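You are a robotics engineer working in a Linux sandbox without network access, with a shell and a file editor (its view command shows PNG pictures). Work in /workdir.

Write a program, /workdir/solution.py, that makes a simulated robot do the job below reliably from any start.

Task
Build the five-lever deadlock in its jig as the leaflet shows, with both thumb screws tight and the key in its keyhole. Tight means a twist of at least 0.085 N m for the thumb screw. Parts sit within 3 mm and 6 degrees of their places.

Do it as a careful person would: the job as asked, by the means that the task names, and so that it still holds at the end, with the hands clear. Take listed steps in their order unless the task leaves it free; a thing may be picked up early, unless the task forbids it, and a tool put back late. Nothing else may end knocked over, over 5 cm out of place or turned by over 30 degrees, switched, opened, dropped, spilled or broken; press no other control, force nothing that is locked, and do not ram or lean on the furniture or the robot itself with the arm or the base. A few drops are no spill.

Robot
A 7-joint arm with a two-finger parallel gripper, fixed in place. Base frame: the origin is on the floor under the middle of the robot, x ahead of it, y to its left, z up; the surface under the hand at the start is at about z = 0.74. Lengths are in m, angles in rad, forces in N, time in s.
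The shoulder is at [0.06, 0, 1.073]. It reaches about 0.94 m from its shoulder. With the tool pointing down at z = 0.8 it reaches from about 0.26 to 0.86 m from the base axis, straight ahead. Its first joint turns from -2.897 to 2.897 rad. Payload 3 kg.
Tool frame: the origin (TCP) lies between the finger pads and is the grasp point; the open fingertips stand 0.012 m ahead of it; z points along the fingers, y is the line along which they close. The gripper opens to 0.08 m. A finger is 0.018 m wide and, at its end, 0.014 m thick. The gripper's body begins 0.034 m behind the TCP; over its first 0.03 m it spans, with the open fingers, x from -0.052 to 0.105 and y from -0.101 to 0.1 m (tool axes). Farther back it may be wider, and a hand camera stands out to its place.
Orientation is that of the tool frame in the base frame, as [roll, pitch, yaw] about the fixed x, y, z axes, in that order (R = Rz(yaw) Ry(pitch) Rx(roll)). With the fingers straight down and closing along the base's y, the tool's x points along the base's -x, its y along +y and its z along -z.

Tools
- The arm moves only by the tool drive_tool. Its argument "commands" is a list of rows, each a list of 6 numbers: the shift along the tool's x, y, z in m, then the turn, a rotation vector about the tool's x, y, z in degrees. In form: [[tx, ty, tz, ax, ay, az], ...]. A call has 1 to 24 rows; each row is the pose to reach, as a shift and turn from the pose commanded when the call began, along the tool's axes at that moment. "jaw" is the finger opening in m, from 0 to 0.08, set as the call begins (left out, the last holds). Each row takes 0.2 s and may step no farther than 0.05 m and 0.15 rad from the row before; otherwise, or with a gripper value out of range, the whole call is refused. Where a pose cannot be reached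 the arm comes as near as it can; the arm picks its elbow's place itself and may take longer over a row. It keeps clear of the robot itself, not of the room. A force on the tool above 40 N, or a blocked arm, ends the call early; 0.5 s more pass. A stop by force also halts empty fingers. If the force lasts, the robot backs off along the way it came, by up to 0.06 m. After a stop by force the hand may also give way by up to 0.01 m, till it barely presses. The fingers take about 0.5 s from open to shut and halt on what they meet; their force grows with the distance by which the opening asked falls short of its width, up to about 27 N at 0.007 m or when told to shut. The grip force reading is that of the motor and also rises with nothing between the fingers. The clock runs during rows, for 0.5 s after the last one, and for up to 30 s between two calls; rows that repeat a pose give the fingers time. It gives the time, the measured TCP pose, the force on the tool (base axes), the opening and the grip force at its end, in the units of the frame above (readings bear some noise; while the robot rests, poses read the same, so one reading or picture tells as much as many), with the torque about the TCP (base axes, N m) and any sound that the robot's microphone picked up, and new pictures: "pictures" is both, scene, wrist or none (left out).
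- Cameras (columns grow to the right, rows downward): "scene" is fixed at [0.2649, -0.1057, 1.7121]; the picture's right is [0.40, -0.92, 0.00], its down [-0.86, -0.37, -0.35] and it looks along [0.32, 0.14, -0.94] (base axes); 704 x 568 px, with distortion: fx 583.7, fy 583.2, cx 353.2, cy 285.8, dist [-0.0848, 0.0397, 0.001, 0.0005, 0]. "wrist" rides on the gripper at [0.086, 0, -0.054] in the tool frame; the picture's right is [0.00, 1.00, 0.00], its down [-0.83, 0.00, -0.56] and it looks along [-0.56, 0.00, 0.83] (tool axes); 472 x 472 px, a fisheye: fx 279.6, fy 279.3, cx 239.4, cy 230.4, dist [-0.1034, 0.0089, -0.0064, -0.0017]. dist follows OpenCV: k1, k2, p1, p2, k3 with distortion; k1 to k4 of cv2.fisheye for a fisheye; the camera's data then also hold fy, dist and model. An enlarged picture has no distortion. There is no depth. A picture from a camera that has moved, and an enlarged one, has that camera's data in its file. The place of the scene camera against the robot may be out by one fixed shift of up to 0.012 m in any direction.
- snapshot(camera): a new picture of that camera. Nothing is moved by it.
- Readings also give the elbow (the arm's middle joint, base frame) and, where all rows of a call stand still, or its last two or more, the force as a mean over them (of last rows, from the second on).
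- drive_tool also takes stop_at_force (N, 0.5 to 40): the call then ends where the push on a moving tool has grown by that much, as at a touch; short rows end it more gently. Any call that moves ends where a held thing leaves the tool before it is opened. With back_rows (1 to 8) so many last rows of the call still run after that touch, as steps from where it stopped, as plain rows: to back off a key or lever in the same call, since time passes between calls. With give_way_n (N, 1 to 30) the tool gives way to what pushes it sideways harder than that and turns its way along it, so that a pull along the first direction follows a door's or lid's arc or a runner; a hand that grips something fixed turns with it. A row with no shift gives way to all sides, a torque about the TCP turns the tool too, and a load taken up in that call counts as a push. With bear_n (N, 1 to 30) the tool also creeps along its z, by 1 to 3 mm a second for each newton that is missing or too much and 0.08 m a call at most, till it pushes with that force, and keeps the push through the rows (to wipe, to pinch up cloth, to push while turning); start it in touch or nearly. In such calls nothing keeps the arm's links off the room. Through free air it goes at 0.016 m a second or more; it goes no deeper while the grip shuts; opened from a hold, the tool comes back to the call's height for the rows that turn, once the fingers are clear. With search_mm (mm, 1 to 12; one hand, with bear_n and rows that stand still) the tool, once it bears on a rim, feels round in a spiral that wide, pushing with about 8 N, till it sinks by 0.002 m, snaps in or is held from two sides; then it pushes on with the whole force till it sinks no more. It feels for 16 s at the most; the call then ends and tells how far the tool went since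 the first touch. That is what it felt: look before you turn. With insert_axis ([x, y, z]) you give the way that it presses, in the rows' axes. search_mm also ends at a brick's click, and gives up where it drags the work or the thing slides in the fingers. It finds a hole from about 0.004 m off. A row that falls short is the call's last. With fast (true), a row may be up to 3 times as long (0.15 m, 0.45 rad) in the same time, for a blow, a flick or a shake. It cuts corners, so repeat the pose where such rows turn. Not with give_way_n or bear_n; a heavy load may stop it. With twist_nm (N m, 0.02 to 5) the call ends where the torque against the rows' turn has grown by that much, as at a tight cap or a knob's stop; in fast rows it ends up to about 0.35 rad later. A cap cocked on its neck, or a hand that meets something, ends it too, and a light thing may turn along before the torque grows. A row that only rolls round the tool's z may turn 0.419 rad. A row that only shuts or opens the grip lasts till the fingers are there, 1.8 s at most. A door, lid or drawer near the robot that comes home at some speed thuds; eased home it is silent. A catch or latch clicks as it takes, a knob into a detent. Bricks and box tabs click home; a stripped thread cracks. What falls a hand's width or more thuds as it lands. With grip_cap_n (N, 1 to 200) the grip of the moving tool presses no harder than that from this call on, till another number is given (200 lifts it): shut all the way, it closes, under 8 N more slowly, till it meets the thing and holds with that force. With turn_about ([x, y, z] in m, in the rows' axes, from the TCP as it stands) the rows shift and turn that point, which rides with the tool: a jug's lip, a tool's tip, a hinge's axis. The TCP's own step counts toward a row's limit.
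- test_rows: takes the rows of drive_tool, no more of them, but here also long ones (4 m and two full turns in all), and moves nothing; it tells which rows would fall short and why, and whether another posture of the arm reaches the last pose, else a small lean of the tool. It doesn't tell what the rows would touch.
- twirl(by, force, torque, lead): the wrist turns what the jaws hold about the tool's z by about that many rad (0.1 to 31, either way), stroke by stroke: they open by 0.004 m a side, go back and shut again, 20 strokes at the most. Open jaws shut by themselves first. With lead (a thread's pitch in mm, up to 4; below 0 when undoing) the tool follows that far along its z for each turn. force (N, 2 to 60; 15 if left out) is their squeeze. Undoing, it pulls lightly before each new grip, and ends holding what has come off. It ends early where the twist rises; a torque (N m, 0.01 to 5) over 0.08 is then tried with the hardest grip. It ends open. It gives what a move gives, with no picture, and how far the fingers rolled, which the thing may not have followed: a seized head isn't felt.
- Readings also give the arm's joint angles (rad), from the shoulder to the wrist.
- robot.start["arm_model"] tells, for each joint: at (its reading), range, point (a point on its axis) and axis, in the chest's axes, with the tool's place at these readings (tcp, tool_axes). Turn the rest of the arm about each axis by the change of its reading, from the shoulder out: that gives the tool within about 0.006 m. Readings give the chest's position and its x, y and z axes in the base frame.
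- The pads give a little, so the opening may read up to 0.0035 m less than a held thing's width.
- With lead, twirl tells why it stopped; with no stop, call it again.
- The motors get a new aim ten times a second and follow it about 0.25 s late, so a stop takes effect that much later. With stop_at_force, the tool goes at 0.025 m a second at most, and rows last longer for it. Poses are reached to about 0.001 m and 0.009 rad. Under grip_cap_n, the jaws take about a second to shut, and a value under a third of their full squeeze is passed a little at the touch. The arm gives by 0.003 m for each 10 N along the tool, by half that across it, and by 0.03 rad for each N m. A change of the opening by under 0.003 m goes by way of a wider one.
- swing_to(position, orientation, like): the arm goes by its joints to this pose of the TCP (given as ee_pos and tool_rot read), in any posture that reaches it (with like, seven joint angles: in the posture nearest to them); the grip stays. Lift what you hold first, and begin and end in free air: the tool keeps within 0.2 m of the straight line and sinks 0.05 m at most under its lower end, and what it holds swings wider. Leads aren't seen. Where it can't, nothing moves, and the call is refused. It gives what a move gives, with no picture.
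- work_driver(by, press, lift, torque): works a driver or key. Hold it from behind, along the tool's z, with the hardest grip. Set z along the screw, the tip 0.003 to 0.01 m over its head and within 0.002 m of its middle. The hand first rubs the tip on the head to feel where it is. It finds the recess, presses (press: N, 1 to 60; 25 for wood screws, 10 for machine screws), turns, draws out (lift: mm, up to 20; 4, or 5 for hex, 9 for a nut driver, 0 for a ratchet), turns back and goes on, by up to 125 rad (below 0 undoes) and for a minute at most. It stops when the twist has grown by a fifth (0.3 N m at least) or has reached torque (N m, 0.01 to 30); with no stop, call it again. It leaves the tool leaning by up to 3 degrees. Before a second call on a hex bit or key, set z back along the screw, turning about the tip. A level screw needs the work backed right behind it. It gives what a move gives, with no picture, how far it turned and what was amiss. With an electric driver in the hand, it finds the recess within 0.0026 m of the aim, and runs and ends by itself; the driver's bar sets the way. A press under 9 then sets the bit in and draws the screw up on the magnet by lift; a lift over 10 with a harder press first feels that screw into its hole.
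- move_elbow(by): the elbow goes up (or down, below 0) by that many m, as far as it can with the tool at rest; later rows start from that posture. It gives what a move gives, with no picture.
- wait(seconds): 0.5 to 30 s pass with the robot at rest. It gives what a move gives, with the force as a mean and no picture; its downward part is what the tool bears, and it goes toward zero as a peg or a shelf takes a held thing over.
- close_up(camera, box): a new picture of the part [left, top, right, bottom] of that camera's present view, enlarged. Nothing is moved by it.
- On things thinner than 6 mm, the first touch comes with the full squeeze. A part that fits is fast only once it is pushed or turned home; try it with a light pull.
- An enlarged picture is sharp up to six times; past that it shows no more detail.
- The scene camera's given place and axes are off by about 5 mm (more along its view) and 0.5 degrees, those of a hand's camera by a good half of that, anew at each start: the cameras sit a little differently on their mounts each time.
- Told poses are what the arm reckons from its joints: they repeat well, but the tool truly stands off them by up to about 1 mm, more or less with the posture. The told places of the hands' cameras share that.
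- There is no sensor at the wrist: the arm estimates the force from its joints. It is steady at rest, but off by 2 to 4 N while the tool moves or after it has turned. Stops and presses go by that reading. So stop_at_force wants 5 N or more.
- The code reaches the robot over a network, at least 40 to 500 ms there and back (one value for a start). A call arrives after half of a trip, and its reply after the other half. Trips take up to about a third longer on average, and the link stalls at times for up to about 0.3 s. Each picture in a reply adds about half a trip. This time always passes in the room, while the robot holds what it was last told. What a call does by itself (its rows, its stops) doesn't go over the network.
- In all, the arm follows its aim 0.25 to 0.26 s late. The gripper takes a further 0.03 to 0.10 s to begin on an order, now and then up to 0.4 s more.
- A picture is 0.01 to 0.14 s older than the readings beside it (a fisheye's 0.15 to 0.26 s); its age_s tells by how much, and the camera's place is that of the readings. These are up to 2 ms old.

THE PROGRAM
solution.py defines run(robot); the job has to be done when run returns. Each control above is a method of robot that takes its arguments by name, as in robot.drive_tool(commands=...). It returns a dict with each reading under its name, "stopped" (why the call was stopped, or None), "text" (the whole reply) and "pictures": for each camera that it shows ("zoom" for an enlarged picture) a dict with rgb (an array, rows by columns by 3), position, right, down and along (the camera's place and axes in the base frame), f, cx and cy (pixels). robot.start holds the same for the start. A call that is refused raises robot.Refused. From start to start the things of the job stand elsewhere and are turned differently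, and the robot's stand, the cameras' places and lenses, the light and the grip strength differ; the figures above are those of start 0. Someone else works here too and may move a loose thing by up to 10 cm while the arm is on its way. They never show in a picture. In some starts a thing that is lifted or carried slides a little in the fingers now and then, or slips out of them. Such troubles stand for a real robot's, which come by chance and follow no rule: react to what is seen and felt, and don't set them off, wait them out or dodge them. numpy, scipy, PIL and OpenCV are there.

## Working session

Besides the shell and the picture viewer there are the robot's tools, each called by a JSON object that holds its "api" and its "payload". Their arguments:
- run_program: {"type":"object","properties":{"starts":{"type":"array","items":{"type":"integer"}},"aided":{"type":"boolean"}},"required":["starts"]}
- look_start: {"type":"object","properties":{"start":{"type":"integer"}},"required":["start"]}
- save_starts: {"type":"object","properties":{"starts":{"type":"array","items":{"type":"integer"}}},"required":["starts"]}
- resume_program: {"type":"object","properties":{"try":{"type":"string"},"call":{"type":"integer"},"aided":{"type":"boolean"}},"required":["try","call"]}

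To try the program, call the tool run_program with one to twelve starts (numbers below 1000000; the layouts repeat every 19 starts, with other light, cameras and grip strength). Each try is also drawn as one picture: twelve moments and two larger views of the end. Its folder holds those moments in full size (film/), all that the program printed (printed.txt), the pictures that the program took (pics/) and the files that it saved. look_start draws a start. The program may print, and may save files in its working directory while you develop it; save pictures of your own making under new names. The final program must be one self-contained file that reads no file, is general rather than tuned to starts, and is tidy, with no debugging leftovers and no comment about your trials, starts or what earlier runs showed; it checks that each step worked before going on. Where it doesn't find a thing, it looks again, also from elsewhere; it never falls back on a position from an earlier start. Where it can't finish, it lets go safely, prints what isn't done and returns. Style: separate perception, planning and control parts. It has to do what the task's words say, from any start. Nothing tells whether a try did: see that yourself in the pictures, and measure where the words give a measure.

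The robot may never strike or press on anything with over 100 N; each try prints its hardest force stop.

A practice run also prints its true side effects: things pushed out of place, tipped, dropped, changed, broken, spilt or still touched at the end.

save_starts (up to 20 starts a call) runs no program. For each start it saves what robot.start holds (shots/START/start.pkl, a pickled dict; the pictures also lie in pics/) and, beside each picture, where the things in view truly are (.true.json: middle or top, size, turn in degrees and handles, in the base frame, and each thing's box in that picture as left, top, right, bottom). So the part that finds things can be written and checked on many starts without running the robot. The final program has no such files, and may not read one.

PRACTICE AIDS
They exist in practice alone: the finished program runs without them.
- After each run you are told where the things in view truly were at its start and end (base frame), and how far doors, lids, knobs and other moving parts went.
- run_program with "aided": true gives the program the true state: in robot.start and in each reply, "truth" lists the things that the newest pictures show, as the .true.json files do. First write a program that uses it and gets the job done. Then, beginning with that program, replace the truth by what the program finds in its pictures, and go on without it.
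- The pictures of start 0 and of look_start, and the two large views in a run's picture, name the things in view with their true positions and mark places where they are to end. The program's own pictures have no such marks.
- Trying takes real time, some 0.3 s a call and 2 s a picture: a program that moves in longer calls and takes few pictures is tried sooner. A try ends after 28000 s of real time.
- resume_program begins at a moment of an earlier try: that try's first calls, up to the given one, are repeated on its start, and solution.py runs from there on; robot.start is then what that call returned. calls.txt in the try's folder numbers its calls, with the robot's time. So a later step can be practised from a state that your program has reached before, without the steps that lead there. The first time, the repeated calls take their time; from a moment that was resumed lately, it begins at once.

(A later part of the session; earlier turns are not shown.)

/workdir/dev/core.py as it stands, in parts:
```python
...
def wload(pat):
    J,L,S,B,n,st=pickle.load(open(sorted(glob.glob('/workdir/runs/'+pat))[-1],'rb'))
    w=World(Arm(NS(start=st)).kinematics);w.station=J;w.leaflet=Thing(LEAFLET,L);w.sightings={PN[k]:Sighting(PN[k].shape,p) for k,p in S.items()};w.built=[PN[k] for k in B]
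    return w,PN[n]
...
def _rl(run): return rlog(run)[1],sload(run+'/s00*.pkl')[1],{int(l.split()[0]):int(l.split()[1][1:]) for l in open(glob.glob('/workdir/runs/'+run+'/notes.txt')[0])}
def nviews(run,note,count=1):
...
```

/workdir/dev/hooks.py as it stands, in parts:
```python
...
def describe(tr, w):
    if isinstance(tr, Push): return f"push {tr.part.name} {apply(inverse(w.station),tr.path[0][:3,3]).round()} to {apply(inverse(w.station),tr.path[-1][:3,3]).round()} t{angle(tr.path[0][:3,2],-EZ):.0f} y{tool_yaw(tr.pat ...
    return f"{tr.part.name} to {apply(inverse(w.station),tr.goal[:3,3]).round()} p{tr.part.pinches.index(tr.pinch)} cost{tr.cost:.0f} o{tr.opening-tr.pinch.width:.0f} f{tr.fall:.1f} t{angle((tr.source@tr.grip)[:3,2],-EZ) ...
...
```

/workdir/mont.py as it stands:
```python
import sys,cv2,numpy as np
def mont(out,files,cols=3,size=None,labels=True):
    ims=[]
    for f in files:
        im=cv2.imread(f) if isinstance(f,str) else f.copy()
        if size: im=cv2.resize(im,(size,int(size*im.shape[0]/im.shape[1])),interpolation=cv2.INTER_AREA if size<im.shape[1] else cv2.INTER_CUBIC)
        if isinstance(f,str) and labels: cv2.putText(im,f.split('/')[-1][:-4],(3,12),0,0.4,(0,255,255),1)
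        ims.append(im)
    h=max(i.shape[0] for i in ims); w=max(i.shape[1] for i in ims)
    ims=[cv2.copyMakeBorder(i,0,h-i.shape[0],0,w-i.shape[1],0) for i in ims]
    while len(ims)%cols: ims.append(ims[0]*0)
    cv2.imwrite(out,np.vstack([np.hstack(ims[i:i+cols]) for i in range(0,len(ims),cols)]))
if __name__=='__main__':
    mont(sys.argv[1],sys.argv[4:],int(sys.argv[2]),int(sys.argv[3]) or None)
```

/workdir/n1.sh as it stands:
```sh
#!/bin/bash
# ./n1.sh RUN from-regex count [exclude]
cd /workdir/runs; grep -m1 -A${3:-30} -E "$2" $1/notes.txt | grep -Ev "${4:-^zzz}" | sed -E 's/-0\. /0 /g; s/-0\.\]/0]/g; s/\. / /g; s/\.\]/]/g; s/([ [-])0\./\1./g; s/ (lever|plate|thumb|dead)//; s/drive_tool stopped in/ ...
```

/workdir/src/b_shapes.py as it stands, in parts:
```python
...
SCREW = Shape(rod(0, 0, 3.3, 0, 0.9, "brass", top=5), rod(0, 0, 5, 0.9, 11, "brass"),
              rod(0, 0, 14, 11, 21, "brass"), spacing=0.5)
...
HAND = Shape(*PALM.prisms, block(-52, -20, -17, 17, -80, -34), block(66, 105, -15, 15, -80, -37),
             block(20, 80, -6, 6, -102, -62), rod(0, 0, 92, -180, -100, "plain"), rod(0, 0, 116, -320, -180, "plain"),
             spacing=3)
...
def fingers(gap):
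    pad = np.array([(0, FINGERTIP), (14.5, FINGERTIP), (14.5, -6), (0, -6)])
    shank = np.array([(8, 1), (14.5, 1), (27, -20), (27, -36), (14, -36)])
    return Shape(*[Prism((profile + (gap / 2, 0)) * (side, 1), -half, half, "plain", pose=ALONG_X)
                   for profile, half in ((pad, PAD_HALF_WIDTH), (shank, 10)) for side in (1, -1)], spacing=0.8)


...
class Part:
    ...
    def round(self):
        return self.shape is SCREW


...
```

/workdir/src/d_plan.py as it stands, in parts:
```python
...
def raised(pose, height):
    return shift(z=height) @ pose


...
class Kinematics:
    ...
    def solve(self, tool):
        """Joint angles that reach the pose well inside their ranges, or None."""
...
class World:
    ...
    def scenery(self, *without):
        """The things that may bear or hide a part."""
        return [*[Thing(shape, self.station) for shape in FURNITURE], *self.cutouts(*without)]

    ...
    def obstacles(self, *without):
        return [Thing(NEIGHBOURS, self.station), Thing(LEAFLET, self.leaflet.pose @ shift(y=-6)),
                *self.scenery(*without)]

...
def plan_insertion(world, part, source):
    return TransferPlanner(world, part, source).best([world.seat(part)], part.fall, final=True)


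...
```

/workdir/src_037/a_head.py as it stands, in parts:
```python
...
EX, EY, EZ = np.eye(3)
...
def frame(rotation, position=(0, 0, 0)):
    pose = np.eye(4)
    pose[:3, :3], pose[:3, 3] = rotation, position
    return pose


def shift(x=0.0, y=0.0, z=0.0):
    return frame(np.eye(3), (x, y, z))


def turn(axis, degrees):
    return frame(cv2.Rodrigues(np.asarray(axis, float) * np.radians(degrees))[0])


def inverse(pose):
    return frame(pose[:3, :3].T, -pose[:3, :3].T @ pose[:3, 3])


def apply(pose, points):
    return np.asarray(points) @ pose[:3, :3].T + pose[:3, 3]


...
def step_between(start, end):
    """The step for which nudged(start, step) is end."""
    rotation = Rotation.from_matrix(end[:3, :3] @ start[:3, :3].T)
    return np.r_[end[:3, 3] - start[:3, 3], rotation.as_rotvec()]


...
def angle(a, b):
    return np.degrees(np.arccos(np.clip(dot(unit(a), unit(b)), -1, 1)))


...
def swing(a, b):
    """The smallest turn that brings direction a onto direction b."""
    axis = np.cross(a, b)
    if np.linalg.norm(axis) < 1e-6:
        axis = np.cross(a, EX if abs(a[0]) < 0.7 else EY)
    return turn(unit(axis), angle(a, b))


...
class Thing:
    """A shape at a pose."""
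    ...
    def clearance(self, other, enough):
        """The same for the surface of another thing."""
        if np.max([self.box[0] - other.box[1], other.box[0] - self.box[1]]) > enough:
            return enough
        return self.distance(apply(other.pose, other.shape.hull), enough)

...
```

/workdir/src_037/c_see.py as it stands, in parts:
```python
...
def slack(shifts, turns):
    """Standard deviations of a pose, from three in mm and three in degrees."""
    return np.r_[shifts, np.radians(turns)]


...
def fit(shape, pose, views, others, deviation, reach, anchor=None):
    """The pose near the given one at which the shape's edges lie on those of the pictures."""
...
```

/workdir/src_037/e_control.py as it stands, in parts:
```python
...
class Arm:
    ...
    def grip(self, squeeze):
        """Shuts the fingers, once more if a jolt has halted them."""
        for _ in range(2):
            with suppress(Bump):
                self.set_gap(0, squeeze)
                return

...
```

{"api": "run_program", "payload": {"starts": [115,114,135,137,138,140,141,144]}}

```text
start 115: the program ran to its end; ended at 1535 s after 896 calls; force stops 0; side effects: none; picture: runs/038_start115/film.png
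truly, at the start (base frame, m): lock case middle [0.139, 0.525, 0.753], turned 161.0 degrees; bolt keep middle [0.449, 0.635, 0.75], turned 96.0 degrees; dead bolt middle [0.27, 0.531, 0.749], turned 105.0 degrees; red lever middle [0.514, 0.445, 0.759], turned -45.0 degrees; white lever middle [0.417, 0.454, 0.759], turned -46.0 degrees; blue lever middle [0.558, 0.489, 0.759], turned -45.0 degrees; black lever middle [0.462, 0.395, 0.758], turned -45.0 degrees; green lever middle [0.46, 0.499, 0.759], turned -45.0 degrees; spacer plate middle [0.49, 0.53, 0.754], turned -46.0 degrees; cover plate middle [0.277, 0.795, 0.759], turned -45.0 degrees; lever key middle [0.596, 0.515, 0.784], turned -45.0 degrees; thumb screw middle [0.383, 0.379, 0.75], turned -51.0 degrees; thumb screw middle [0.666, 0.598, 0.75], turned 24.0 degrees; rivet middle [0.093, 0.793, 0.765], turned -45.0 degrees; rivet middle [0.127, 0.827, 0.765], turned -45.0 degrees; locking bar middle [0.059, 0.827, 0.76], turned -45.0 degrees
truly, at the end (base frame, m): lock case middle [0.335, 0.592, 0.763], turned -46.0 degrees; bolt keep middle [0.382, 0.545, 0.76], turned -45.0 degrees; dead bolt middle [0.351, 0.585, 0.761], turned -46.0 degrees; spacer plate middle [0.336, 0.6, 0.769], turned -46.0 degrees; cover plate middle [0.335, 0.592, 0.772], turned -46.0 degrees; lever key middle [0.322, 0.579, 0.786], turned -46.0 degrees; thumb screw middle [0.322, 0.637, 0.772], turned -106.0 degrees; thumb screw middle [0.349, 0.548, 0.772], turned 3.0 degrees; rivet middle [0.093, 0.793, 0.765], turned -45.0 degrees; rivet middle [0.127, 0.827, 0.765], turned -45.0 degrees; deadlock leaflet middle [0.504, 0.849, 0.873], turned -46.0 degrees; face cap middle [0.502, 0.27, 0.753], turned -45.0 degrees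; detent ring middle [0.444, 0.229, 0.752], turned -45.0 degrees; locking bar middle [0.059, 0.827, 0.76], turned -45.0 degrees
The lock is built.
sim 1535 s, cpu 214 s, 896 calls, 387 MB

start 114: the program ran to its end; ended at 1406 s after 761 calls; force stops 0; side effects: none; picture: runs/038_start114/film.png
truly, at the start (base frame, m): lock case middle [0.44, 0.089, 0.753], turned 95.0 degrees; bolt keep middle [0.531, 0.212, 0.758], turned 61.0 degrees; dead bolt middle [0.731, 0.043, 0.749], turned 2.0 degrees; red lever middle [0.626, -0.147, 0.759], turned -89.0 degrees; white lever middle [0.565, -0.063, 0.759], turned -86.0 degrees; blue lever middle [0.69, -0.149, 0.759], turned -90.0 degrees; black lever middle [0.566, -0.149, 0.759], turned -90.0 degrees; green lever middle [0.628, -0.061, 0.759], turned -82.0 degrees; spacer plate middle [0.688, -0.073, 0.759], turned -90.0 degrees; cover plate middle [0.698, 0.257, 0.759], turned -85.0 degrees; lever key middle [0.736, -0.157, 0.784], turned -90.0 degrees; thumb screw middle [0.536, 0.125, 0.75], turned -53.0 degrees; thumb screw middle [0.57, 0.003, 0.761], turned 55.0 degrees; detent ring middle [0.426, -0.252, 0.752], turned -90.0 degrees; contact rotor middle [0.426, -0.308, 0.757], turned -90.0 degrees; face cap middle [0.496, -0.264, 0.753], turned -90.0 degrees
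truly, at the end (base frame, m): lock case middle [0.606, 0.082, 0.763], turned -90.0 degrees; bolt keep middle [0.606, 0.015, 0.76], turned -90.0 degrees; dead bolt middle [0.612, 0.066, 0.761], turned -91.0 degrees; cover plate middle [0.607, 0.082, 0.772], turned -90.0 degrees; lever key middle [0.589, 0.082, 0.786], turned -90.0 degrees; thumb screw middle [0.629, 0.123, 0.772], turned -27.0 degrees; thumb screw middle [0.585, 0.041, 0.772], turned 45.0 degrees; rivet middle [0.576, 0.395, 0.765], turned -90.0 degrees; rivet middle [0.624, 0.395, 0.765], turned -90.0 degrees; face cap middle [0.496, -0.264, 0.753], turned -90.0 degrees; deadlock leaflet middle [0.911, -0.008, 0.873], turned -90.0 degrees; detent ring middle [0.426, -0.252, 0.752], turned -90.0 degrees; locking bar middle [0.576, 0.443, 0.76], turned -90.0 degrees
The lock is built.
sim 1406 s, cpu 131 s, 761 calls, 379 MB

start 135: the program ran to its end; ended at 2010 s after 1165 calls; force stops 0; side effects: none; picture: runs/038_start135/film.png
truly, at the start (base frame, m): lock case middle [0.209, 0.638, 0.759], turned 159.0 degrees; bolt keep middle [0.523, 0.633, 0.75], turned 83.0 degrees; dead bolt middle [0.487, 0.752, 0.749], turned -30.0 degrees; red lever middle [0.585, 0.445, 0.759], turned -45.0 degrees; white lever middle [0.487, 0.455, 0.759], turned -45.0 degrees; blue lever middle [0.628, 0.489, 0.759], turned -45.0 degrees; black lever middle [0.541, 0.401, 0.759], turned -45.0 degrees; green lever middle [0.531, 0.499, 0.759], turned -45.0 degrees; spacer plate middle [0.572, 0.542, 0.759], turned -43.0 degrees; cover plate middle [0.343, 0.785, 0.759], turned -36.0 degrees; lever key middle [0.667, 0.516, 0.784], turned -45.0 degrees; thumb screw middle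 [0.355, 0.635, 0.761], turned -3.0 degrees; thumb screw middle [0.343, 0.428, 0.75], turned -145.0 degrees; detent ring middle [0.515, 0.229, 0.752], turned -45.0 degrees; rivet middle [0.163, 0.793, 0.765], turned -45.0 degrees; face cap middle [0.573, 0.27, 0.753], turned -45.0 degrees
truly, at the end (base frame, m): lock case middle [0.405, 0.593, 0.763], turned -46.0 degrees; bolt keep middle [0.453, 0.546, 0.76], turned -45.0 degrees; dead bolt middle [0.421, 0.586, 0.761], turned -45.0 degrees; cover plate middle [0.405, 0.593, 0.772], turned -46.0 degrees; lever key middle [0.667, 0.516, 0.784], turned -45.0 degrees; thumb screw middle [0.393, 0.638, 0.772], turned -85.0 degrees; thumb screw middle [0.357, 0.456, 0.747], turned -116.0 degrees; rivet middle [0.163, 0.793, 0.765], turned -45.0 degrees; rivet middle [0.197, 0.827, 0.765], turned -45.0 degrees; deadlock leaflet middle [0.596, 0.846, 0.873], turned -43.0 degrees; face cap middle [0.573, 0.27, 0.753], turned -45.0 degrees; detent ring middle [0.515, 0.229, 0.752], turned -45.0 degrees; locking bar middle [0.129, 0.827, 0.76], turned -45.0 degrees
Stopped: the thumb screw 2 sits too awkwardly in the fingers.
Not fitted: thumb screw 2, key.
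sim 2010 s, cpu 404 s, 1165 calls, 382 MB

start 137: the program ran to its end; ended at 1252 s after 727 calls; force stops 0; side effects: none; picture: runs/038_start137/film.png
truly, at the start (base frame, m): lock case middle [0.259, 0.492, 0.753], turned 6.0 degrees; bolt keep middle [0.13, 0.559, 0.75], turned 157.0 degrees; dead bolt middle [0.242, 0.625, 0.757], turned -126.0 degrees; red lever middle [0.506, 0.439, 0.758], turned -45.0 degrees; white lever middle [0.416, 0.455, 0.759], turned -45.0 degrees; blue lever middle [0.558, 0.489, 0.759], turned -45.0 degrees; black lever middle [0.47, 0.401, 0.759], turned -45.0 degrees; green lever middle [0.46, 0.503, 0.759], turned -48.0 degrees; spacer plate middle [0.508, 0.542, 0.759], turned -46.0 degrees; cover plate middle [0.277, 0.795, 0.759], turned -45.0 degrees; lever key middle [0.596, 0.516, 0.784], turned -45.0 degrees; thumb screw middle [0.454, 0.603, 0.75], turned 136.0 degrees; thumb screw middle [0.609, 0.569, 0.75], turned -132.0 degrees; detent ring middle [0.444, 0.229, 0.752], turned -45.0 degrees; face cap middle [0.502, 0.27, 0.753], turned -45.0 degrees; contact rotor middle [0.484, 0.19, 0.757], turned -45.0 degrees
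truly, at the end (base frame, m): lock case middle [0.335, 0.592, 0.763], turned -46.0 degrees; bolt keep middle [0.382, 0.545, 0.76], turned -45.0 degrees; dead bolt middle [0.351, 0.585, 0.761], turned -46.0 degrees; cover plate middle [0.335, 0.592, 0.772], turned -46.0 degrees; lever key middle [0.322, 0.58, 0.787], turned -46.0 degrees; thumb screw middle [0.322, 0.637, 0.772], turned 133.0 degrees; thumb screw middle [0.349, 0.548, 0.772], turned 179.0 degrees; rivet middle [0.092, 0.793, 0.765], turned -45.0 degrees; deadlock leaflet middle [0.482, 0.835, 0.873], turned -48.0 degrees; rivet middle [0.126, 0.827, 0.765], turned -45.0 degrees; face cap middle [0.502, 0.27, 0.753], turned -45.0 degrees; detent ring middle [0.444, 0.229, 0.752], turned -45.0 degrees; locking bar middle [0.058, 0.827, 0.76], turned -45.0 degrees
The lock is built.
sim 1252 s, cpu 120 s, 727 calls, 378 MB

start 138: the program ran to its end; ended at 1714 s after 869 calls; force stops 0; side effects: none; picture: runs/038_start138/film.png
truly, at the start (base frame, m): lock case middle [0.52, 0.306, 0.761], turned -176.0 degrees; bolt keep middle [0.415, 0.153, 0.75], turned -99.0 degrees; dead bolt middle [0.514, 0.403, 0.753], turned -173.0 degrees; red lever middle [0.628, -0.099, 0.759], turned -90.0 degrees; white lever middle [0.557, -0.011, 0.758], turned -90.0 degrees; blue lever middle [0.69, -0.099, 0.759], turned -90.0 degrees; black lever middle [0.57, -0.096, 0.759], turned -88.0 degrees; green lever middle [0.617, -0.022, 0.757], turned -90.0 degrees; spacer plate middle [0.692, -0.019, 0.759], turned -97.0 degrees; cover plate middle [0.707, 0.307, 0.759], turned -91.0 degrees; lever key middle [0.736, -0.107, 0.784], turned -90.0 degrees; thumb screw middle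 [0.697, 0.145, 0.75], turned -173.0 degrees; thumb screw middle [0.416, -0.14, 0.75], turned 84.0 degrees; face cap middle [0.496, -0.214, 0.753], turned -90.0 degrees; detent ring middle [0.426, -0.202, 0.752], turned -90.0 degrees; contact rotor middle [0.426, -0.258, 0.757], turned -90.0 degrees
truly, at the end (base frame, m): lock case middle [0.605, 0.131, 0.763], turned -90.0 degrees; bolt keep middle [0.606, 0.065, 0.76], turned -90.0 degrees; dead bolt middle [0.612, 0.115, 0.761], turned -90.0 degrees; spacer plate middle [0.611, 0.137, 0.769], turned -91.0 degrees; cover plate middle [0.605, 0.131, 0.772], turned -90.0 degrees; lever key middle [0.587, 0.131, 0.786], turned -90.0 degrees; thumb screw middle [0.627, 0.172, 0.772], turned 151.0 degrees; thumb screw middle [0.584, 0.09, 0.772], turned 18.0 degrees; rivet middle [0.576, 0.445, 0.765], turned -90.0 degrees; rivet middle [0.624, 0.445, 0.765], turned -90.0 degrees; deadlock leaflet middle [0.905, 0.127, 0.873], turned -88.0 degrees; face cap middle [0.496, -0.214, 0.753], turned -90.0 degrees; detent ring middle [0.426, -0.202, 0.752], turned -90.0 degrees; locking bar middle [0.576, 0.493, 0.76], turned -90.0 degrees
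The lock is built.
sim 1714 s, cpu 127 s, 869 calls, 386 MB

start 140: the program ran to its end; ended at 1354 s after 806 calls; force stops 0; side effects: none; picture: runs/038_start140/film.png
truly, at the start (base frame, m): lock case middle [0.482, 0.205, 0.758], turned -21.0 degrees; bolt keep middle [0.729, -0.057, 0.75], turned 173.0 degrees; dead bolt middle [0.496, 0.073, 0.754], turned -133.0 degrees; red lever middle [0.628, -0.249, 0.759], turned -90.0 degrees; white lever middle [0.566, -0.173, 0.759], turned -90.0 degrees; blue lever middle [0.69, -0.249, 0.759], turned -90.0 degrees; black lever middle [0.566, -0.249, 0.759], turned -90.0 degrees; green lever middle [0.618, -0.164, 0.758], turned -83.0 degrees; spacer plate middle [0.67, -0.158, 0.749], turned -90.0 degrees; cover plate middle [0.708, 0.166, 0.759], turned -90.0 degrees; lever key middle [0.736, -0.257, 0.784], turned -90.0 degrees; thumb screw middle [0.585, 0.007, 0.761], turned -13.0 degrees; thumb screw middle [0.511, 0.005, 0.75], turned -52.0 degrees; detent ring middle [0.426, -0.352, 0.752], turned -90.0 degrees; face cap middle [0.496, -0.364, 0.753], turned -90.0 degrees; contact rotor middle [0.426, -0.408, 0.757], turned -90.0 degrees
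truly, at the end (base frame, m): lock case middle [0.606, -0.018, 0.763], turned -91.0 degrees; bolt keep middle [0.605, -0.085, 0.76], turned -90.0 degrees; dead bolt middle [0.612, -0.035, 0.761], turned -91.0 degrees; cover plate middle [0.606, -0.018, 0.772], turned -91.0 degrees; lever key middle [0.588, -0.018, 0.786], turned -91.0 degrees; thumb screw middle [0.584, -0.059, 0.772], turned -43.0 degrees; thumb screw middle [0.629, 0.022, 0.772], turned -45.0 degrees; rivet middle [0.576, 0.295, 0.765], turned -90.0 degrees; deadlock leaflet middle [0.878, -0.096, 0.873], turned -92.0 degrees; rivet middle [0.624, 0.295, 0.765], turned -90.0 degrees; face cap middle [0.496, -0.364, 0.753], turned -90.0 degrees; detent ring middle [0.426, -0.352, 0.752], turned -90.0 degrees; locking bar middle [0.576, 0.343, 0.76], turned -90.0 degrees
The lock is built.
sim 1354 s, cpu 146 s, 806 calls, 386 MB

start 141: the program ran to its end; ended at 1797 s after 934 calls; force stops 0; side effects: none; picture: runs/038_start141/film.png
truly, at the start (base frame, m): lock case middle [0.183, 0.599, 0.753], turned -91.0 degrees; bolt keep middle [0.282, 0.5, 0.75], turned -150.0 degrees; dead bolt middle [0.436, 0.765, 0.753], turned 177.0 degrees; red lever middle [0.549, 0.48, 0.759], turned -45.0 degrees; white lever middle [0.448, 0.493, 0.759], turned -45.0 degrees; blue lever middle [0.593, 0.524, 0.759], turned -45.0 degrees; black lever middle [0.503, 0.435, 0.759], turned -46.0 degrees; green lever middle [0.496, 0.534, 0.759], turned -45.0 degrees; spacer plate middle [0.55, 0.594, 0.749], turned -47.0 degrees; cover plate middle [0.311, 0.821, 0.759], turned -46.0 degrees; lever key middle [0.631, 0.551, 0.784], turned -45.0 degrees; thumb screw middle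 [0.414, 0.631, 0.757], turned 135.0 degrees; thumb screw middle [0.464, 0.653, 0.75], turned -18.0 degrees; detent ring middle [0.479, 0.264, 0.752], turned -45.0 degrees; face cap middle [0.537, 0.305, 0.753], turned -45.0 degrees; contact rotor middle [0.519, 0.225, 0.757], turned -45.0 degrees
truly, at the end (base frame, m): lock case middle [0.37, 0.628, 0.763], turned -46.0 degrees; bolt keep middle [0.417, 0.581, 0.76], turned -45.0 degrees; dead bolt middle [0.386, 0.62, 0.761], turned -46.0 degrees; cover plate middle [0.371, 0.628, 0.772], turned -45.0 degrees; lever key middle [0.631, 0.551, 0.784], turned -45.0 degrees; thumb screw middle [0.409, 0.572, 0.763], turned 21.0 degrees; thumb screw middle [0.358, 0.673, 0.772], turned -48.0 degrees; rivet middle [0.128, 0.828, 0.765], turned -45.0 degrees; rivet middle [0.162, 0.862, 0.765], turned -45.0 degrees; deadlock leaflet middle [0.56, 0.873, 0.873], turned -42.0 degrees; face cap middle [0.537, 0.305, 0.753], turned -45.0 degrees; detent ring middle [0.479, 0.264, 0.752], turned -45.0 degrees; locking bar middle [0.094, 0.862, 0.76], turned -45.0 degrees
Stopped: the hand cannot get at the thumb screw 2.
Not fitted: thumb screw 2, key.
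sim 1797 s, cpu 2235 s, 934 calls, 385 MB

start 144: the program ran to its end; ended at 1605 s after 807 calls; force stops 0; side effects: none; picture: runs/038_start144/film.png
truly, at the start (base frame, m): lock case middle [0.294, 0.616, 0.761], turned 151.0 degrees; bolt keep middle [0.385, 0.458, 0.75], turned -175.0 degrees; dead bolt middle [0.291, 0.749, 0.757], turned -61.0 degrees; red lever middle [0.616, 0.408, 0.759], turned -49.0 degrees; white lever middle [0.524, 0.421, 0.759], turned -46.0 degrees; blue lever middle [0.664, 0.454, 0.759], turned -45.0 degrees; black lever middle [0.576, 0.366, 0.759], turned -45.0 degrees; green lever middle [0.566, 0.463, 0.759], turned -45.0 degrees; spacer plate middle [0.613, 0.507, 0.759], turned -46.0 degrees; cover plate middle [0.383, 0.76, 0.759], turned -45.0 degrees; lever key middle [0.702, 0.48, 0.784], turned -45.0 degrees; thumb screw middle [0.371, 0.676, 0.758], turned 13.0 degrees; thumb screw middle [0.6, 0.633, 0.75], turned 47.0 degrees; rivet middle [0.198, 0.757, 0.765], turned -45.0 degrees; locking bar middle [0.164, 0.791, 0.76], turned -45.0 degrees; rivet middle [0.232, 0.791, 0.765], turned -45.0 degrees
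truly, at the end (base frame, m): lock case middle [0.441, 0.557, 0.763], turned -45.0 degrees; bolt keep middle [0.488, 0.51, 0.76], turned -45.0 degrees; dead bolt middle [0.456, 0.55, 0.761], turned -46.0 degrees; cover plate middle [0.441, 0.557, 0.772], turned -45.0 degrees; lever key middle [0.428, 0.544, 0.786], turned -46.0 degrees; thumb screw middle [0.428, 0.602, 0.772], turned -17.0 degrees; thumb screw middle [0.455, 0.513, 0.772], turned 37.0 degrees; rivet middle [0.198, 0.757, 0.765], turned -45.0 degrees; rivet middle [0.232, 0.791, 0.765], turned -45.0 degrees; face cap middle [0.608, 0.235, 0.753], turned -45.0 degrees; detent ring middle [0.55, 0.194, 0.752], turned -45.0 degrees; deadlock leaflet middle [0.711, 0.737, 0.873], turned -42.0 degrees; locking bar middle [0.164, 0.791, 0.76], turned -45.0 degrees
The lock is built.
sim 1605 s, cpu 105 s, 807 calls, 378 MB
```

```bash
cd /workdir; for s in 115 114 137 138 140 144; do echo == $s; grep -E "TEST|MISHAP|STOPPED|PLAN.*screw" runs/038_start$s/notes.txt | grep -v twirl | sed -E 's/\. / /g; s/\.\]/]/g; s/ (thumb|lever)//; s/does not sit in.*/slip/' | cut -c1-100; done; echo == 135; ./n1.sh 038_start135 "seat thumb screw 1" 60 "gripped|hover"; echo == 141;  ./n1.sh 038_start141 "seat thumb screw 1" 45 "gripped|hover"
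```

```text
== 115
175 c585 PLAN screw 1 to [-41 22 12] p0 cost4 o14 f0.9 t0/0 y19/30
177 c587 MISHAP the screw 1 is no longer where it was
181 c600 PLAN screw 1 to [66 -114 -3] p1 cost10 o14 f0.7 t11/10 y101/56
187 c632 PLAN screw 1 to [-41 22 12] p2 cost24 o14 f7.9 t25/65 y55/110
198 c672 PLAN screw 1 to [-41 22 12] p2 cost24 o14 f7.8 t30/60 y106/110
214 c757 PLAN screw 2 to [40 -22 12] p3 cost14 o14 f0.0 t20/20 y24/30
== 114
30 c87 PLAN screw 2 to [50 -100 -10] p0 cost0 o14 f0.0 t0/0 y19/19
153 c468 TEST lay screw 1 to [-25 -100 -10] p0 cost0 o14 f0.0 t0/0 y-10/30
159 c499 PLAN screw 1 to [-41 23 12] p0 cost4 o14 f0.7 t0/0 y24/29
174 c598 PLAN screw 2 to [40 -21 12] p0 cost5 o14 f0.7 t0/0 y20/29
== 137
152 c463 TEST lay screw 1 to [25 -100 -10] p0 cost0 o14 f0.0 t0/0 y22/42
158 c495 PLAN screw 1 to [-41 22 12] p0 cost4 o14 f0.8 t0/0 y30/30
173 c590 PLAN screw 2 to [41 -20 12] p0 cost5 o14 f0.8 t0/0 y52/30
== 138
158 c514 PLAN screw 1 to [-40 22 12] p0 cost4 o14 f0.8 t0/0 y40/30
177 c667 TEST lay screw 2 to [-25 -100 -10] p0 cost0 o14 f0.0 t0/0 y49/30
183 c699 PLAN screw 2 to [42 -21 12] p0 cost5 o14 f0.8 t0/0 y45/30
== 140
17 c40 PLAN screw 2 to [50 -100 -10] p0 cost0 o14 f0.0 t0/0 y11/11
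156 c493 STOPPED drive_tool stopped in row 6: the held thing left the tool; the commanded pose is F[
157 c493 MISHAP stopped in row 6: the held thing left the tool; the commanded pose is now the measur
172 c544 TEST lay screw 1 to [-25 -100 -10] p0 cost0 o14 f0.0 t0/0 y28/27
178 c576 PLAN screw 1 to [-41 22 12] p0 cost4 o14 f0.8 t0/0 y4/30
193 c662 PLAN screw 2 to [41 -21 12] p0 cost5 o14 f0.8 t0/0 y16/10
== 144
99 c300 MISHAP the black slip
105 c322 STOPPED drive_tool stopped in row 6: the held thing left the tool; the commanded pose is F[
106 c322 MISHAP stopped in row 6: the held thing left the tool; the commanded pose is now the measur
166 c522 PLAN screw 1 to [-41 22 12] p0 cost4 o14 f0.9 t0/0 y43/29
184 c649 PLAN screw 2 to [41 -22 12] p1 cost9 o14 f0.7 t15/15 y23/29
== 135
189 c683 seat screw 1 e0.65 f0.87 d[-.4 .7 -.2][0 0 2]
190 c687 inspect screw 2 e0.74 f0.95 [71.1 -161 -10.8] y44.5 t0.6
191 c687 PLAN screw 2 to [41 -21 12] p0 cost5 o14 f0.9 t0/0 y24/30
193 c689 MISHAP the screw 2 is no longer where it was
194 c694 inspect screw 2 e0.00 f0.00 [130.2 -706.3 -750.5] y44.8 t0.0
195 c698 around screw 2 e0.64 f0.85 [45.6 -85.9 -4.4] y164.4 t87.7
196 c702 inspect screw 2 e0.71 f0.93 [46.4 -86.1 -3.8] y165.2 t89.1
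197 c702 PLAN screw 2 to [16 -105 -3] p4 cost10 o14 f0.0 t4/5 y-15/-60
201 c720 in hand screw 2 e0.80 f0.99 d[.1 -.8 -.3][0 .1 .1]
202 c735 inspect screw 2 e0.67 f0.97 [14.6 -105.2 -3.7] y-65.0 t89.8
203 c735 PLAN screw 2 to [41 -21 12] p3 cost32 o14 f7.8 t20/70 y120/-90
207 c751 in hand screw 2 e0.65 f0.82 d[-.4 .1 -.5][0 -1.4 -.1]
208 c755 in hand screw 2 e0.75 f0.91 d[0 0 0][0 .1 0]
209 c756 base e0.79 f0.93 d[-1.2 -.2 .2][-1.2 -.1 .4]
210 c756 MISHAP the screw 2 sits too awkwardly in the fingers
211 c774 inspect screw 2 e0.67 f0.95 [16.1 -104.4 -3.9] y120.4 t89.7
212 c774 PLAN screw 2 to [41 -21 12] p3 cost56 o14 f7.8 t20/70 y120/-90
216 c791 in hand screw 2 e0.67 f0.84 d[-1.3 0 -1.4][0 -1.9 0]
217 c795 in hand screw 2 e0.66 f0.82 d[0 .1 -.2][0 -1.5 -.1]
218 c796 base e0.76 f0.92 d[-1.1 -.2 .1][-1.3 0 .4]
219 c796 MISHAP the screw 2 sits too awkwardly in the fingers
220 c813 inspect screw 2 e0.65 f0.94 [15.1 -105.3 -3.6] y-90.5 t89.7
221 c813 PLAN screw 2 to [41 -21 12] p3 cost78 o14 f7.8 t20/70 y121/-90
225 c830 in hand screw 2 e0.70 f0.80 d[-.5 .1 -.8][0 -1.4 .1]
226 c834 in hand screw 2 e0.73 f0.87 d[0 -.1 0][0 -.1 0]
227 c835 base e0.77 f0.92 d[-1.1 -.2 .1][-1.2 0 .4]
228 c835 MISHAP the screw 2 sits too awkwardly in the fingers
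229 c853 inspect screw 2 e0.66 f0.94 [14.7 -104.8 -3.6] y120.9 t89.8
230 c853 PLAN screw 2 to [41 -21 12] p3 cost102 o14 f7.8 t20/70 y121/-90
234 c870 in hand screw 2 e0.68 f0.98 d[-.3 -.1 -.4][0 -.3 0]
235 c874 in hand screw 2 e0.76 f0.95 d[-.1 0 -.2][0 -.9 0]
236 c875 base e0.79 f0.92 d[-1 -.3 .2][-1.2 0 .4]
237 c875 MISHAP the screw 2 sits too awkwardly in the fingers
238 c893 inspect screw 2 e0.67 f0.97 [15.2 -104.1 -3.8] y-65.7 t89.8
239 c893 PLAN screw 2 to [-10 -97 -3] p1 cost9 o14 f0.7 t0/0 y121/76
243 c910 in hand screw 2 e0.82 f0.99 d[-.7 -.1 -.3][0 -.9 0]
244 c926 inspect screw 2 e0.68 f0.95 [-8.5 -97.7 -3.5] y-79.6 t90.4
245 c926 PLAN screw 2 to [41 -21 12] p2 cost26 o14 f8.1 t25/65 y76/130
249 c943 in hand screw 2 e0.82 f1.00 d[-.7 .2 3.7][-.1 7.8 -.1]
== 141
226 c820 seat screw 1 e0.68 f0.91 d[0 .6 -.3][0 0 44.4]
227 c824 inspect screw 2 e0.75 f0.97 [50.3 -110.6 -3.8] y-86.8 t89.6
228 c824 PLAN screw 2 to [64 -120 -3] p1 cost9 o14 f0.6 t0/0 y-0/-90
232 c842 in hand screw 2 e0.77 f0.96 d[-.2 .4 .3][.1 .1 -.1]
233 c858 inspect screw 2 e0.75 f0.94 [63.6 -119.4 -4] y89.9 t90.1
234 c858 PLAN screw 2 to [41 -21 12] p2 cost26 o14 f7.9 t25/65 y90/130
238 c874 in hand screw 2 e0.86 f1.00 d[-1 .6 4.1][-.2 8 -.3]
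239 c877 in hand screw 2 e0.96 f1.00 d[0 0 0][0 .1 -.1]
240 c878 base e0.85 f0.90 d[-.4 .6 -.7][-.1 0 .1]
241 c884 above err[-.1 -.1 11.9][0 0 .2] F[-3.3 -.6 1] gap 12.7
242 c891 down 4.5 True err[-.2 .8 6.5][.3 0 -.4] F[-2.3 -.6 8.5] gap 12.7
243 c893 in hand screw 2 e0.96 f1.00 d[0 0 0][0 0 -.1]
244 c902 inspect screw 2 e0.72 f0.86 [66.3 -11.8 22.4] y49.8 t178.9
245 c902 MISHAP the hand cannot get at the screw 2
246 c907 inspect screw 2 e0.77 f0.89 [66.2 -12 22.6] y43.5 t179.7
247 c907 MISHAP the hand cannot get at the screw 2
248 c912 inspect screw 2 e0.77 f0.89 [66.2 -12 22.4] y43.4 t179.6
249 c912 MISHAP the hand cannot get at the screw 2
250 c917 inspect screw 2 e0.78 f0.90 [66.1 -12 22.7] y41.8 t179.6
251 c917 MISHAP the hand cannot get at the screw 2
252 c922 inspect screw 2 e0.77 f0.90 [66.3 -12.1 22.8] y42.8 t179.7
253 c922 MISHAP the hand cannot get at the screw 2
254 c927 inspect screw 2 e0.78 f0.93 [66.1 -12.1 22.3] y43.2 t179.7
255 c927 MISHAP the hand cannot get at the screw 2
256 c932 inspect screw 2 e0.79 f0.89 [66.3 -12.2 22.5] y43.3 t179.6
257 c932 MISHAP the hand cannot get at the screw 2
```

```bash
cd /workdir && ./n1.sh 038_start135 "^249 " 32 "gripped|hover"; echo; ./n1.sh 038_start115 "^187 " 24 "gripped|hover"; echo;  ./n1.sh 038_start141 "seat cover" 70 "gripped|hover|above" | head -42; python mont.py pics/a.png 4 330 runs/038_start141/n{235,238,240,243}_0.jpg runs/038_start141/n244_{0,1}.jpg runs/038_start135/n{208,209}_0.jpg
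```

```text
249 c943 in hand screw 2 e0.82 f1.00 d[-.7 .2 3.7][-.1 7.8 -.1]
250 c946 in hand screw 2 e0.96 f1.00 d[.1 0 .1][0 .2 0]
251 c947 base e0.75 f0.89 d[-.8 .8 -.7][-.8 0 .5]
252 c956 above err[-.2 .2 11.8][.2 .2 .1] F[-1.7 3.5 2.7] gap 12.7
253 c960 down 5.2 True err[.3 .3 6.9][.1 -.3 .1] F[.3 3.3 9.5] gap 12.7
254 c962 in hand screw 2 e0.97 f1.00 d[0 0 0][-.1 .1 0]
255 c971 inspect screw 2 e0.40 f1.00 [66.3 3.7 13.3] y46.4 t22.1
256 c975 around screw 2 e0.55 f0.97 [75.1 .1 36.5] y67.8 t150.9
257 c979 inspect screw 2 e0.76 f0.99 [76.3 -.3 35.9] y67.1 t146.4
258 c979 PLAN screw 2 to [42 -107 -3] p4 cost21 o5 f1.8 t36/20 y89/-46
262 c995 in hand screw 2 e0.75 f1.00 d[-.3 .1 .9][-.1 -.6 -.2]
263 c1011 inspect screw 2 e0.70 f0.93 [42.2 -107.2 -3.7] y134.0 t89.4
264 c1011 PLAN screw 2 to [41 -21 12] p3 cost93 o14 f7.8 t19/70 y134/-90
268 c1027 in hand screw 2 e0.67 f0.80 d[-.6 .4 -.9][0 -1.6 0]
269 c1031 in hand screw 2 e0.74 f0.91 d[0 0 0][0 0 0]
270 c1032 base e0.78 f0.93 d[-1.1 -.4 .6][-1.2 0 .4]
271 c1032 MISHAP the screw 2 sits too awkwardly in the fingers
272 c1052 inspect screw 2 e0.73 f0.93 [43.5 -107 -3.6] y133.8 t89.5
273 c1052 PLAN screw 2 to [41 -21 12] p3 cost116 o14 f7.8 t19/70 y134/-90
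277 c1070 in hand screw 2 e0.68 f0.94 d[-.3 .4 -.4][0 -.3 -.1]
278 c1071 STOPPED  row 13: the held thing left the tool F[.1, .6, 3.6]
279 c1071 MISHAP stopped in row 13: the held thing left the tool
280 c1077 inspect screw 2 e0.00 f0.00 [130.2 -706.3 -750.5] y44.8 t0.0
281 c1081 around screw 2 e0.59 f0.85 [53.4 -134.4 -3.5] y107.9 t90.2

187 c632 PLAN screw 1 to [-41 22 12] p2 cost24 o14 f7.9 t25/65 y55/110
191 c649 in hand screw 1 e0.90 f1.00 d[-.9 .9 2.4][0 6 -.1]
192 c652 in hand screw 1 e0.96 f1.00 d[0 0 .1][0 .1 0]
193 c653 base e0.84 f0.97 d[-.8 0 0][.3 -.1 -.1]
194 c658 above err[0 .3 12][-.2 -.1 .1] F[3.8 4.4 2.5] gap 12.8
195 c661 down 6.1 True err[-.2 -.4 8.2][-.1 -.1 0] F[3.7 3.3 7.7] gap 12.8
196 c663 in hand screw 1 e0.96 f1.00 d[0 0 0][0 0 0]
197 c672 inspect screw 1 e0.73 f0.96 [-38.9 23.3 29.3] y105.9 t89.7
198 c672 PLAN screw 1 to [-41 22 12] p2 cost24 o14 f7.8 t30/60 y106/110
202 c690 in hand screw 1 e0.86 f1.00 d[.4 .2 .5][-.1 1.9 -.2]
203 c693 in hand screw 1 e0.90 f1.00 d[.2 .2 .4][-.2 .9 -.1]
204 c694 base e0.86 f0.98 d[-.4 .2 -.2][.3 0 -.2]
205 c701 above err[.2 0 12.1][0 -.2 0] F[2.8 4 3.3] gap 12.5
206 c703 down 8.4 False err[-.1 .4 8.5][0 -.2 0] F[6.2 3.3 2.9] gap 12.5
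207 c704 in hand screw 1 e0.94 f1.00 d[-.3 0 -.3][0 -1.1 0]
208 c711 inspect screw 1 e0.70 f0.88 [-41.3 21.7 16] y47.3 t1.0
209 c736 twirl h4.04 2.14 True err[.9 -.2 -.9][0 -.7 -69.3] F[2.7 2.9 3.8] gap 21.6
210 c753 inspect screw 1 e0.68 f0.90 [-41.6 22.5 11.4] y2.9 t0.8
211 c753 seat screw 1 e0.68 f0.90 d[0 .5 -.6][0 0 3.4]

210 c725 seat cover e0.80 f0.99 d[.5 -.7 .5][0 0 -.1]
211 c729 inspect screw 1 e0.73 f0.93 [47.5 83.6 -10.6] y47.0 t1.2
212 c733 inspect screw 1 e0.73 f0.91 [47.5 83.7 -10.5] y43.2 t1.0
213 c733 PLAN screw 1 to [-41 22 12] p0 cost4 o14 f0.7 t0/0 y30/30
217 c749 in hand screw 1 e0.85 f0.99 d[-1.1 0 .1][-.1 .6 0]
218 c751 in hand screw 1 e0.83 f0.99 d[0 0 0][0 0 0]
219 c752 base e0.71 f0.98 d[0 .2 .3][0 0 -.1]
221 c766 down 1.0 True err[-.1 -.1 4.4][0 -.1 -.2] F[2.3 -2.5 6.8] gap 12.7
222 c768 in hand screw 1 e0.83 f1.00 d[.1 0 0][.1 .5 -.1]
223 c774 inspect screw 1 e0.71 f0.90 [-41.1 21.5 16.2] y47.0 t0.9
224 c803 twirl h4.22 2.11 True err[.4 .2 -.2][0 .1 -55.9] F[.3 .3 3.1] gap 21.6
225 c820 inspect screw 1 e0.68 f0.91 [-41.3 22.5 11.6] y44.2 t0.8
226 c820 seat screw 1 e0.68 f0.91 d[0 .6 -.3][0 0 44.4]
227 c824 inspect screw 2 e0.75 f0.97 [50.3 -110.6 -3.8] y-86.8 t89.6
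228 c824 PLAN screw 2 to [64 -120 -3] p1 cost9 o14 f0.6 t0/0 y-0/-90
232 c842 in hand screw 2 e0.77 f0.96 d[-.2 .4 .3][.1 .1 -.1]
233 c858 inspect screw 2 e0.75 f0.94 [63.6 -119.4 -4] y89.9 t90.1
234 c858 PLAN screw 2 to [41 -21 12] p2 cost26 o14 f7.9 t25/65 y90/130
238 c874 in hand screw 2 e0.86 f1.00 d[-1 .6 4.1][-.2 8 -.3]
239 c877 in hand screw 2 e0.96 f1.00 d[0 0 0][0 .1 -.1]
240 c878 base e0.85 f0.90 d[-.4 .6 -.7][-.1 0 .1]
242 c891 down 4.5 True err[-.2 .8 6.5][.3 0 -.4] F[-2.3 -.6 8.5] gap 12.7
243 c893 in hand screw 2 e0.96 f1.00 d[0 0 0][0 0 -.1]
244 c902 inspect screw 2 e0.72 f0.86 [66.3 -11.8 22.4] y49.8 t178.9
245 c902 MISHAP the hand cannot get at the screw 2
246 c907 inspect screw 2 e0.77 f0.89 [66.2 -12 22.6] y43.5 t179.7
247 c907 MISHAP the hand cannot get at the screw 2
248 c912 inspect screw 2 e0.77 f0.89 [66.2 -12 22.4] y43.4 t179.6
249 c912 MISHAP the hand cannot get at the screw 2
250 c917 inspect screw 2 e0.78 f0.90 [66.1 -12 22.7] y41.8 t179.6
251 c917 MISHAP the hand cannot get at the screw 2
252 c922 inspect screw 2 e0.77 f0.90 [66.3 -12.1 22.8] y42.8 t179.7
253 c922 MISHAP the hand cannot get at the screw 2
254 c927 inspect screw 2 e0.78 f0.93 [66.1 -12.1 22.3] y43.2 t179.7
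255 c927 MISHAP the hand cannot get at the screw 2
256 c932 inspect screw 2 e0.79 f0.89 [66.3 -12.2 22.5] y43.3 t179.6
257 c932 MISHAP the hand cannot get at the screw 2
```

View /workdir/pics/a.png

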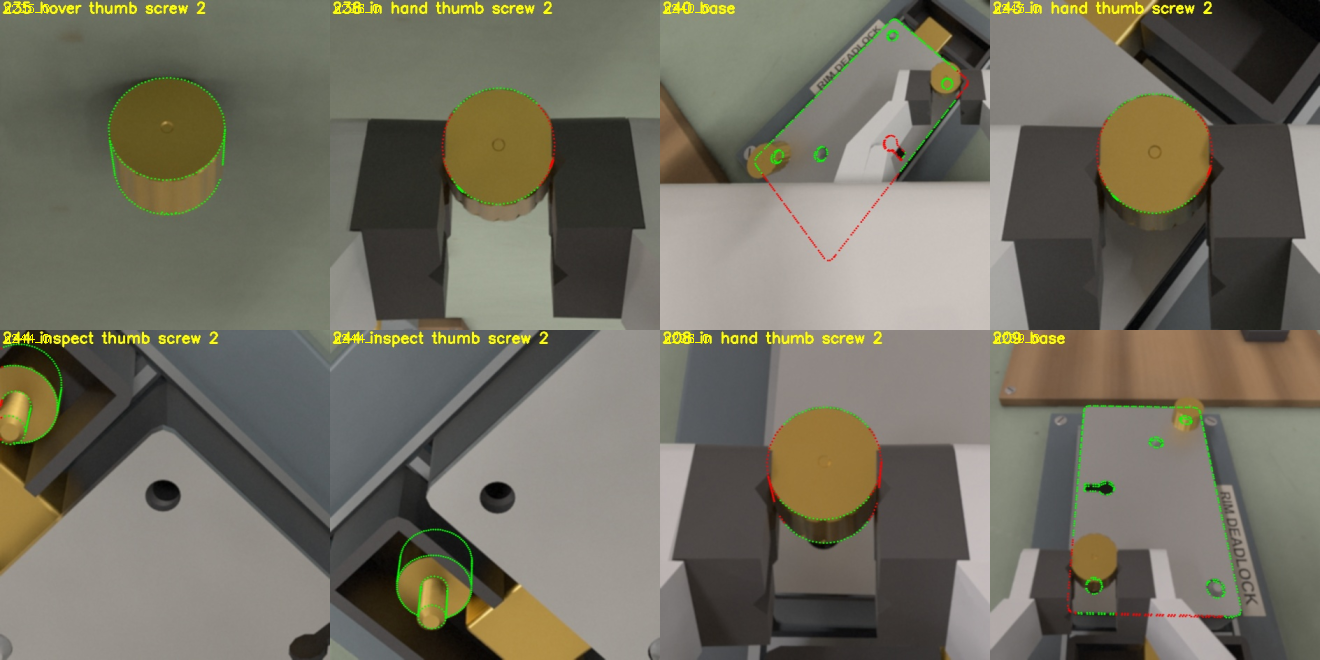

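```bash
cd /workdir/dev; cat > t.py <<'X'
from core import *
w,p=wload(f'038_start135/w202*');t=plan_insertion(w,p,w.sightings[p].pose);print(describe(t,w))
th=w.obstacles(p);names=['neigh','leaf','bench','jig','trays','leaf2']+[q.name for q in w.sightings if q is not p]
for d in (-3,-1.5,0,1.5,3):
    tool=raised(t.goal@t.grip@turn(EY,d),t.fall);q=w.kinematics.solve(tool)
    B={'fing':Thing(fingers(20),tool),'hand':Thing(HAND,tool)}
    print(d,round(angle(tool[:3,2],-EZ)),q,{k:min((round(float(x.clearance(b,30)),1),n) for x,n in zip(th,names)) for k,b in B.items()})
for run,n,wn in (('038_start141',238,233),('038_start135',249,244),('038_start115',191,186),('037_start114',215,210),('038_start115',202,197),('038_start135',207,202)):
    w,p=wload(f'{run}/w{wn}*');v=nviews(run,n)[0];L,S,N=core_rl(run) if 0 else sys.modules['core']._rl(run)
    r=L[N[n-1]-1][2];T=frame(Rotation.from_euler('xyz',r['tool_rot']).as_matrix(),1000*np.array(r['ee_pos']))
    seen=w.sightings[p];now=fit(SCREW,seen.pose,nviews(run,n-3),w.scenery(p),slack((2,2,.1),(.1,.1,2)),4)
    pose=v.tool@inverse(T)@shift(*now.middle-seen.middle)@seen.pose;pads=v.tool@shift(z=10);sight=pads@swing(EZ,apply(inverse(pads),v.eye)*(-1,0,-1))
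    out=[]
    for sl in (slack((.7,.7,.05),(.5,1.2,.7)),slack((1.5,.7,.05),(.5,.3,.7)),slack((1.5,.7,.02),(.1,.1,.7))):
        f=fit(SCREW,pose,[v],w.scenery(p),sl,2,sight);d=step_between(pose,f.pose);out.append(f"e{f.edges:.2f} {(d[:3]@sight[:3,:3]).round(1)}{(np.degrees(d[3:])@sight[:3,:3]).round(1)}")
    print(run[-3:],n,round(angle(pose[:3,2],v.eye-pose[:3,3])),round(seen.tilt,1),(inverse(v.tool)@pose)[1,2:].round(2),*out)
X
python t.py; ../n1.sh 037_start114 "^218 " 4
```

```text
thumb screw 2 to [ 41. -21.  12.] p3 cost32 o14 f7.8 t20/70 y120/-90 
-3 67 [0.72 0.92 0.   1.6  1.27 1.29 0.65] {'fing': (0.8, 'cover plate'), 'hand': (7.1, 'jig')}
-1.5 68 [0.71 0.93 0.   1.59 1.28 1.31 0.64] {'fing': (1.0, 'cover plate'), 'hand': (5.8, 'jig')}
0 70 [0.7  0.95 0.   1.58 1.29 1.34 0.63] {'fing': (1.2, 'cover plate'), 'hand': (4.6, 'jig')}
1.5 71 [0.7  0.96 0.   1.57 1.31 1.36 0.63] {'fing': (1.4, 'cover plate'), 'hand': (3.0, 'trays')}
3 73 [0.69 0.97 0.   1.56 1.32 1.39 0.62] {'fing': (1.6, 'cover plate'), 'hand': (0.7, 'trays')}
141 238 12 90.1 [-0.   -0.14] e0.69 [-0.8  0.5 -0.1][ 0.  -1.2  0. ] e0.68 [-0.4  0.5 -0. ][ 0.1 -0.3  0.1] e0.67 [-0.4  0.5 -0. ][ 0.  -0.   0.1]
135 249 11 90.4 [ 0.   -0.18] e0.65 [-0.6  0.1 -0. ][-0.  -0.7  0. ] e0.66 [-0.5  0.1  0. ][0.1 0.1 0.1] e0.66 [-0.6  0.2  0. ][0. 0. 0.]
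115 191 10 90.4 [ 0.  -0.5] e0.67 [-1.   0.9 -0. ][ 0.1 -1.1  0.1] e0.68 [-0.8  0.9 -0. ][ 0.1 -0.2  0.1] e0.66 [-0.7  0.9 -0. ][ 0.  -0.   0.1]
114 215 10 89.9 [0.  0.1] e0.69 [-0.9 -0.3 -0.1][-0.1 -1.2 -0. ] e0.66 [-0.6 -0.2 -0. ][ 0.1 -0.1  0. ] e0.66 [-0.7 -0.3 -0. ][-0. -0.  0.]
115 202 6 89.7 [0.   0.29] e0.69 [0.2 0.4 0. ][-0.1  0.6  0.1] e0.63 [-0.   0.4  0. ][-0.2  0.  -0. ] e0.63 [-0.   0.4  0. ][-0.  0. -0.]
135 207 16 89.8 [-0.   -0.11] e0.68 [-0.6  0.1 -0.1][-0.  -1.2 -0. ] e0.69 [-0.3  0.  -0. ][ 0.  -0.1  0. ] e0.67 [-0.2  0.1 -0. ][ 0. -0.  0.]
218 c873 above err[-.4 -.1 12][.2 0 .1] F[-.7 2.5 -1.8] gap 12.9
219 c876 down 6.5 True err[.6 .5 8.3][-.2 0 .2] F[-.1 1.5 4.6] gap 12.9
220 c878 in hand screw 2 e0.93 f1.00 d[-.1 0 -.1][0 -.3 0]
221 c885 inspect screw 2 e0.69 f0.94 [39.8 -21.5 29.6] y-104.4 t89.9
222 c885 PLAN screw 2 to [34 -95 -3] p1 cost9 o14 f0.7 t5/5 y76/121
```

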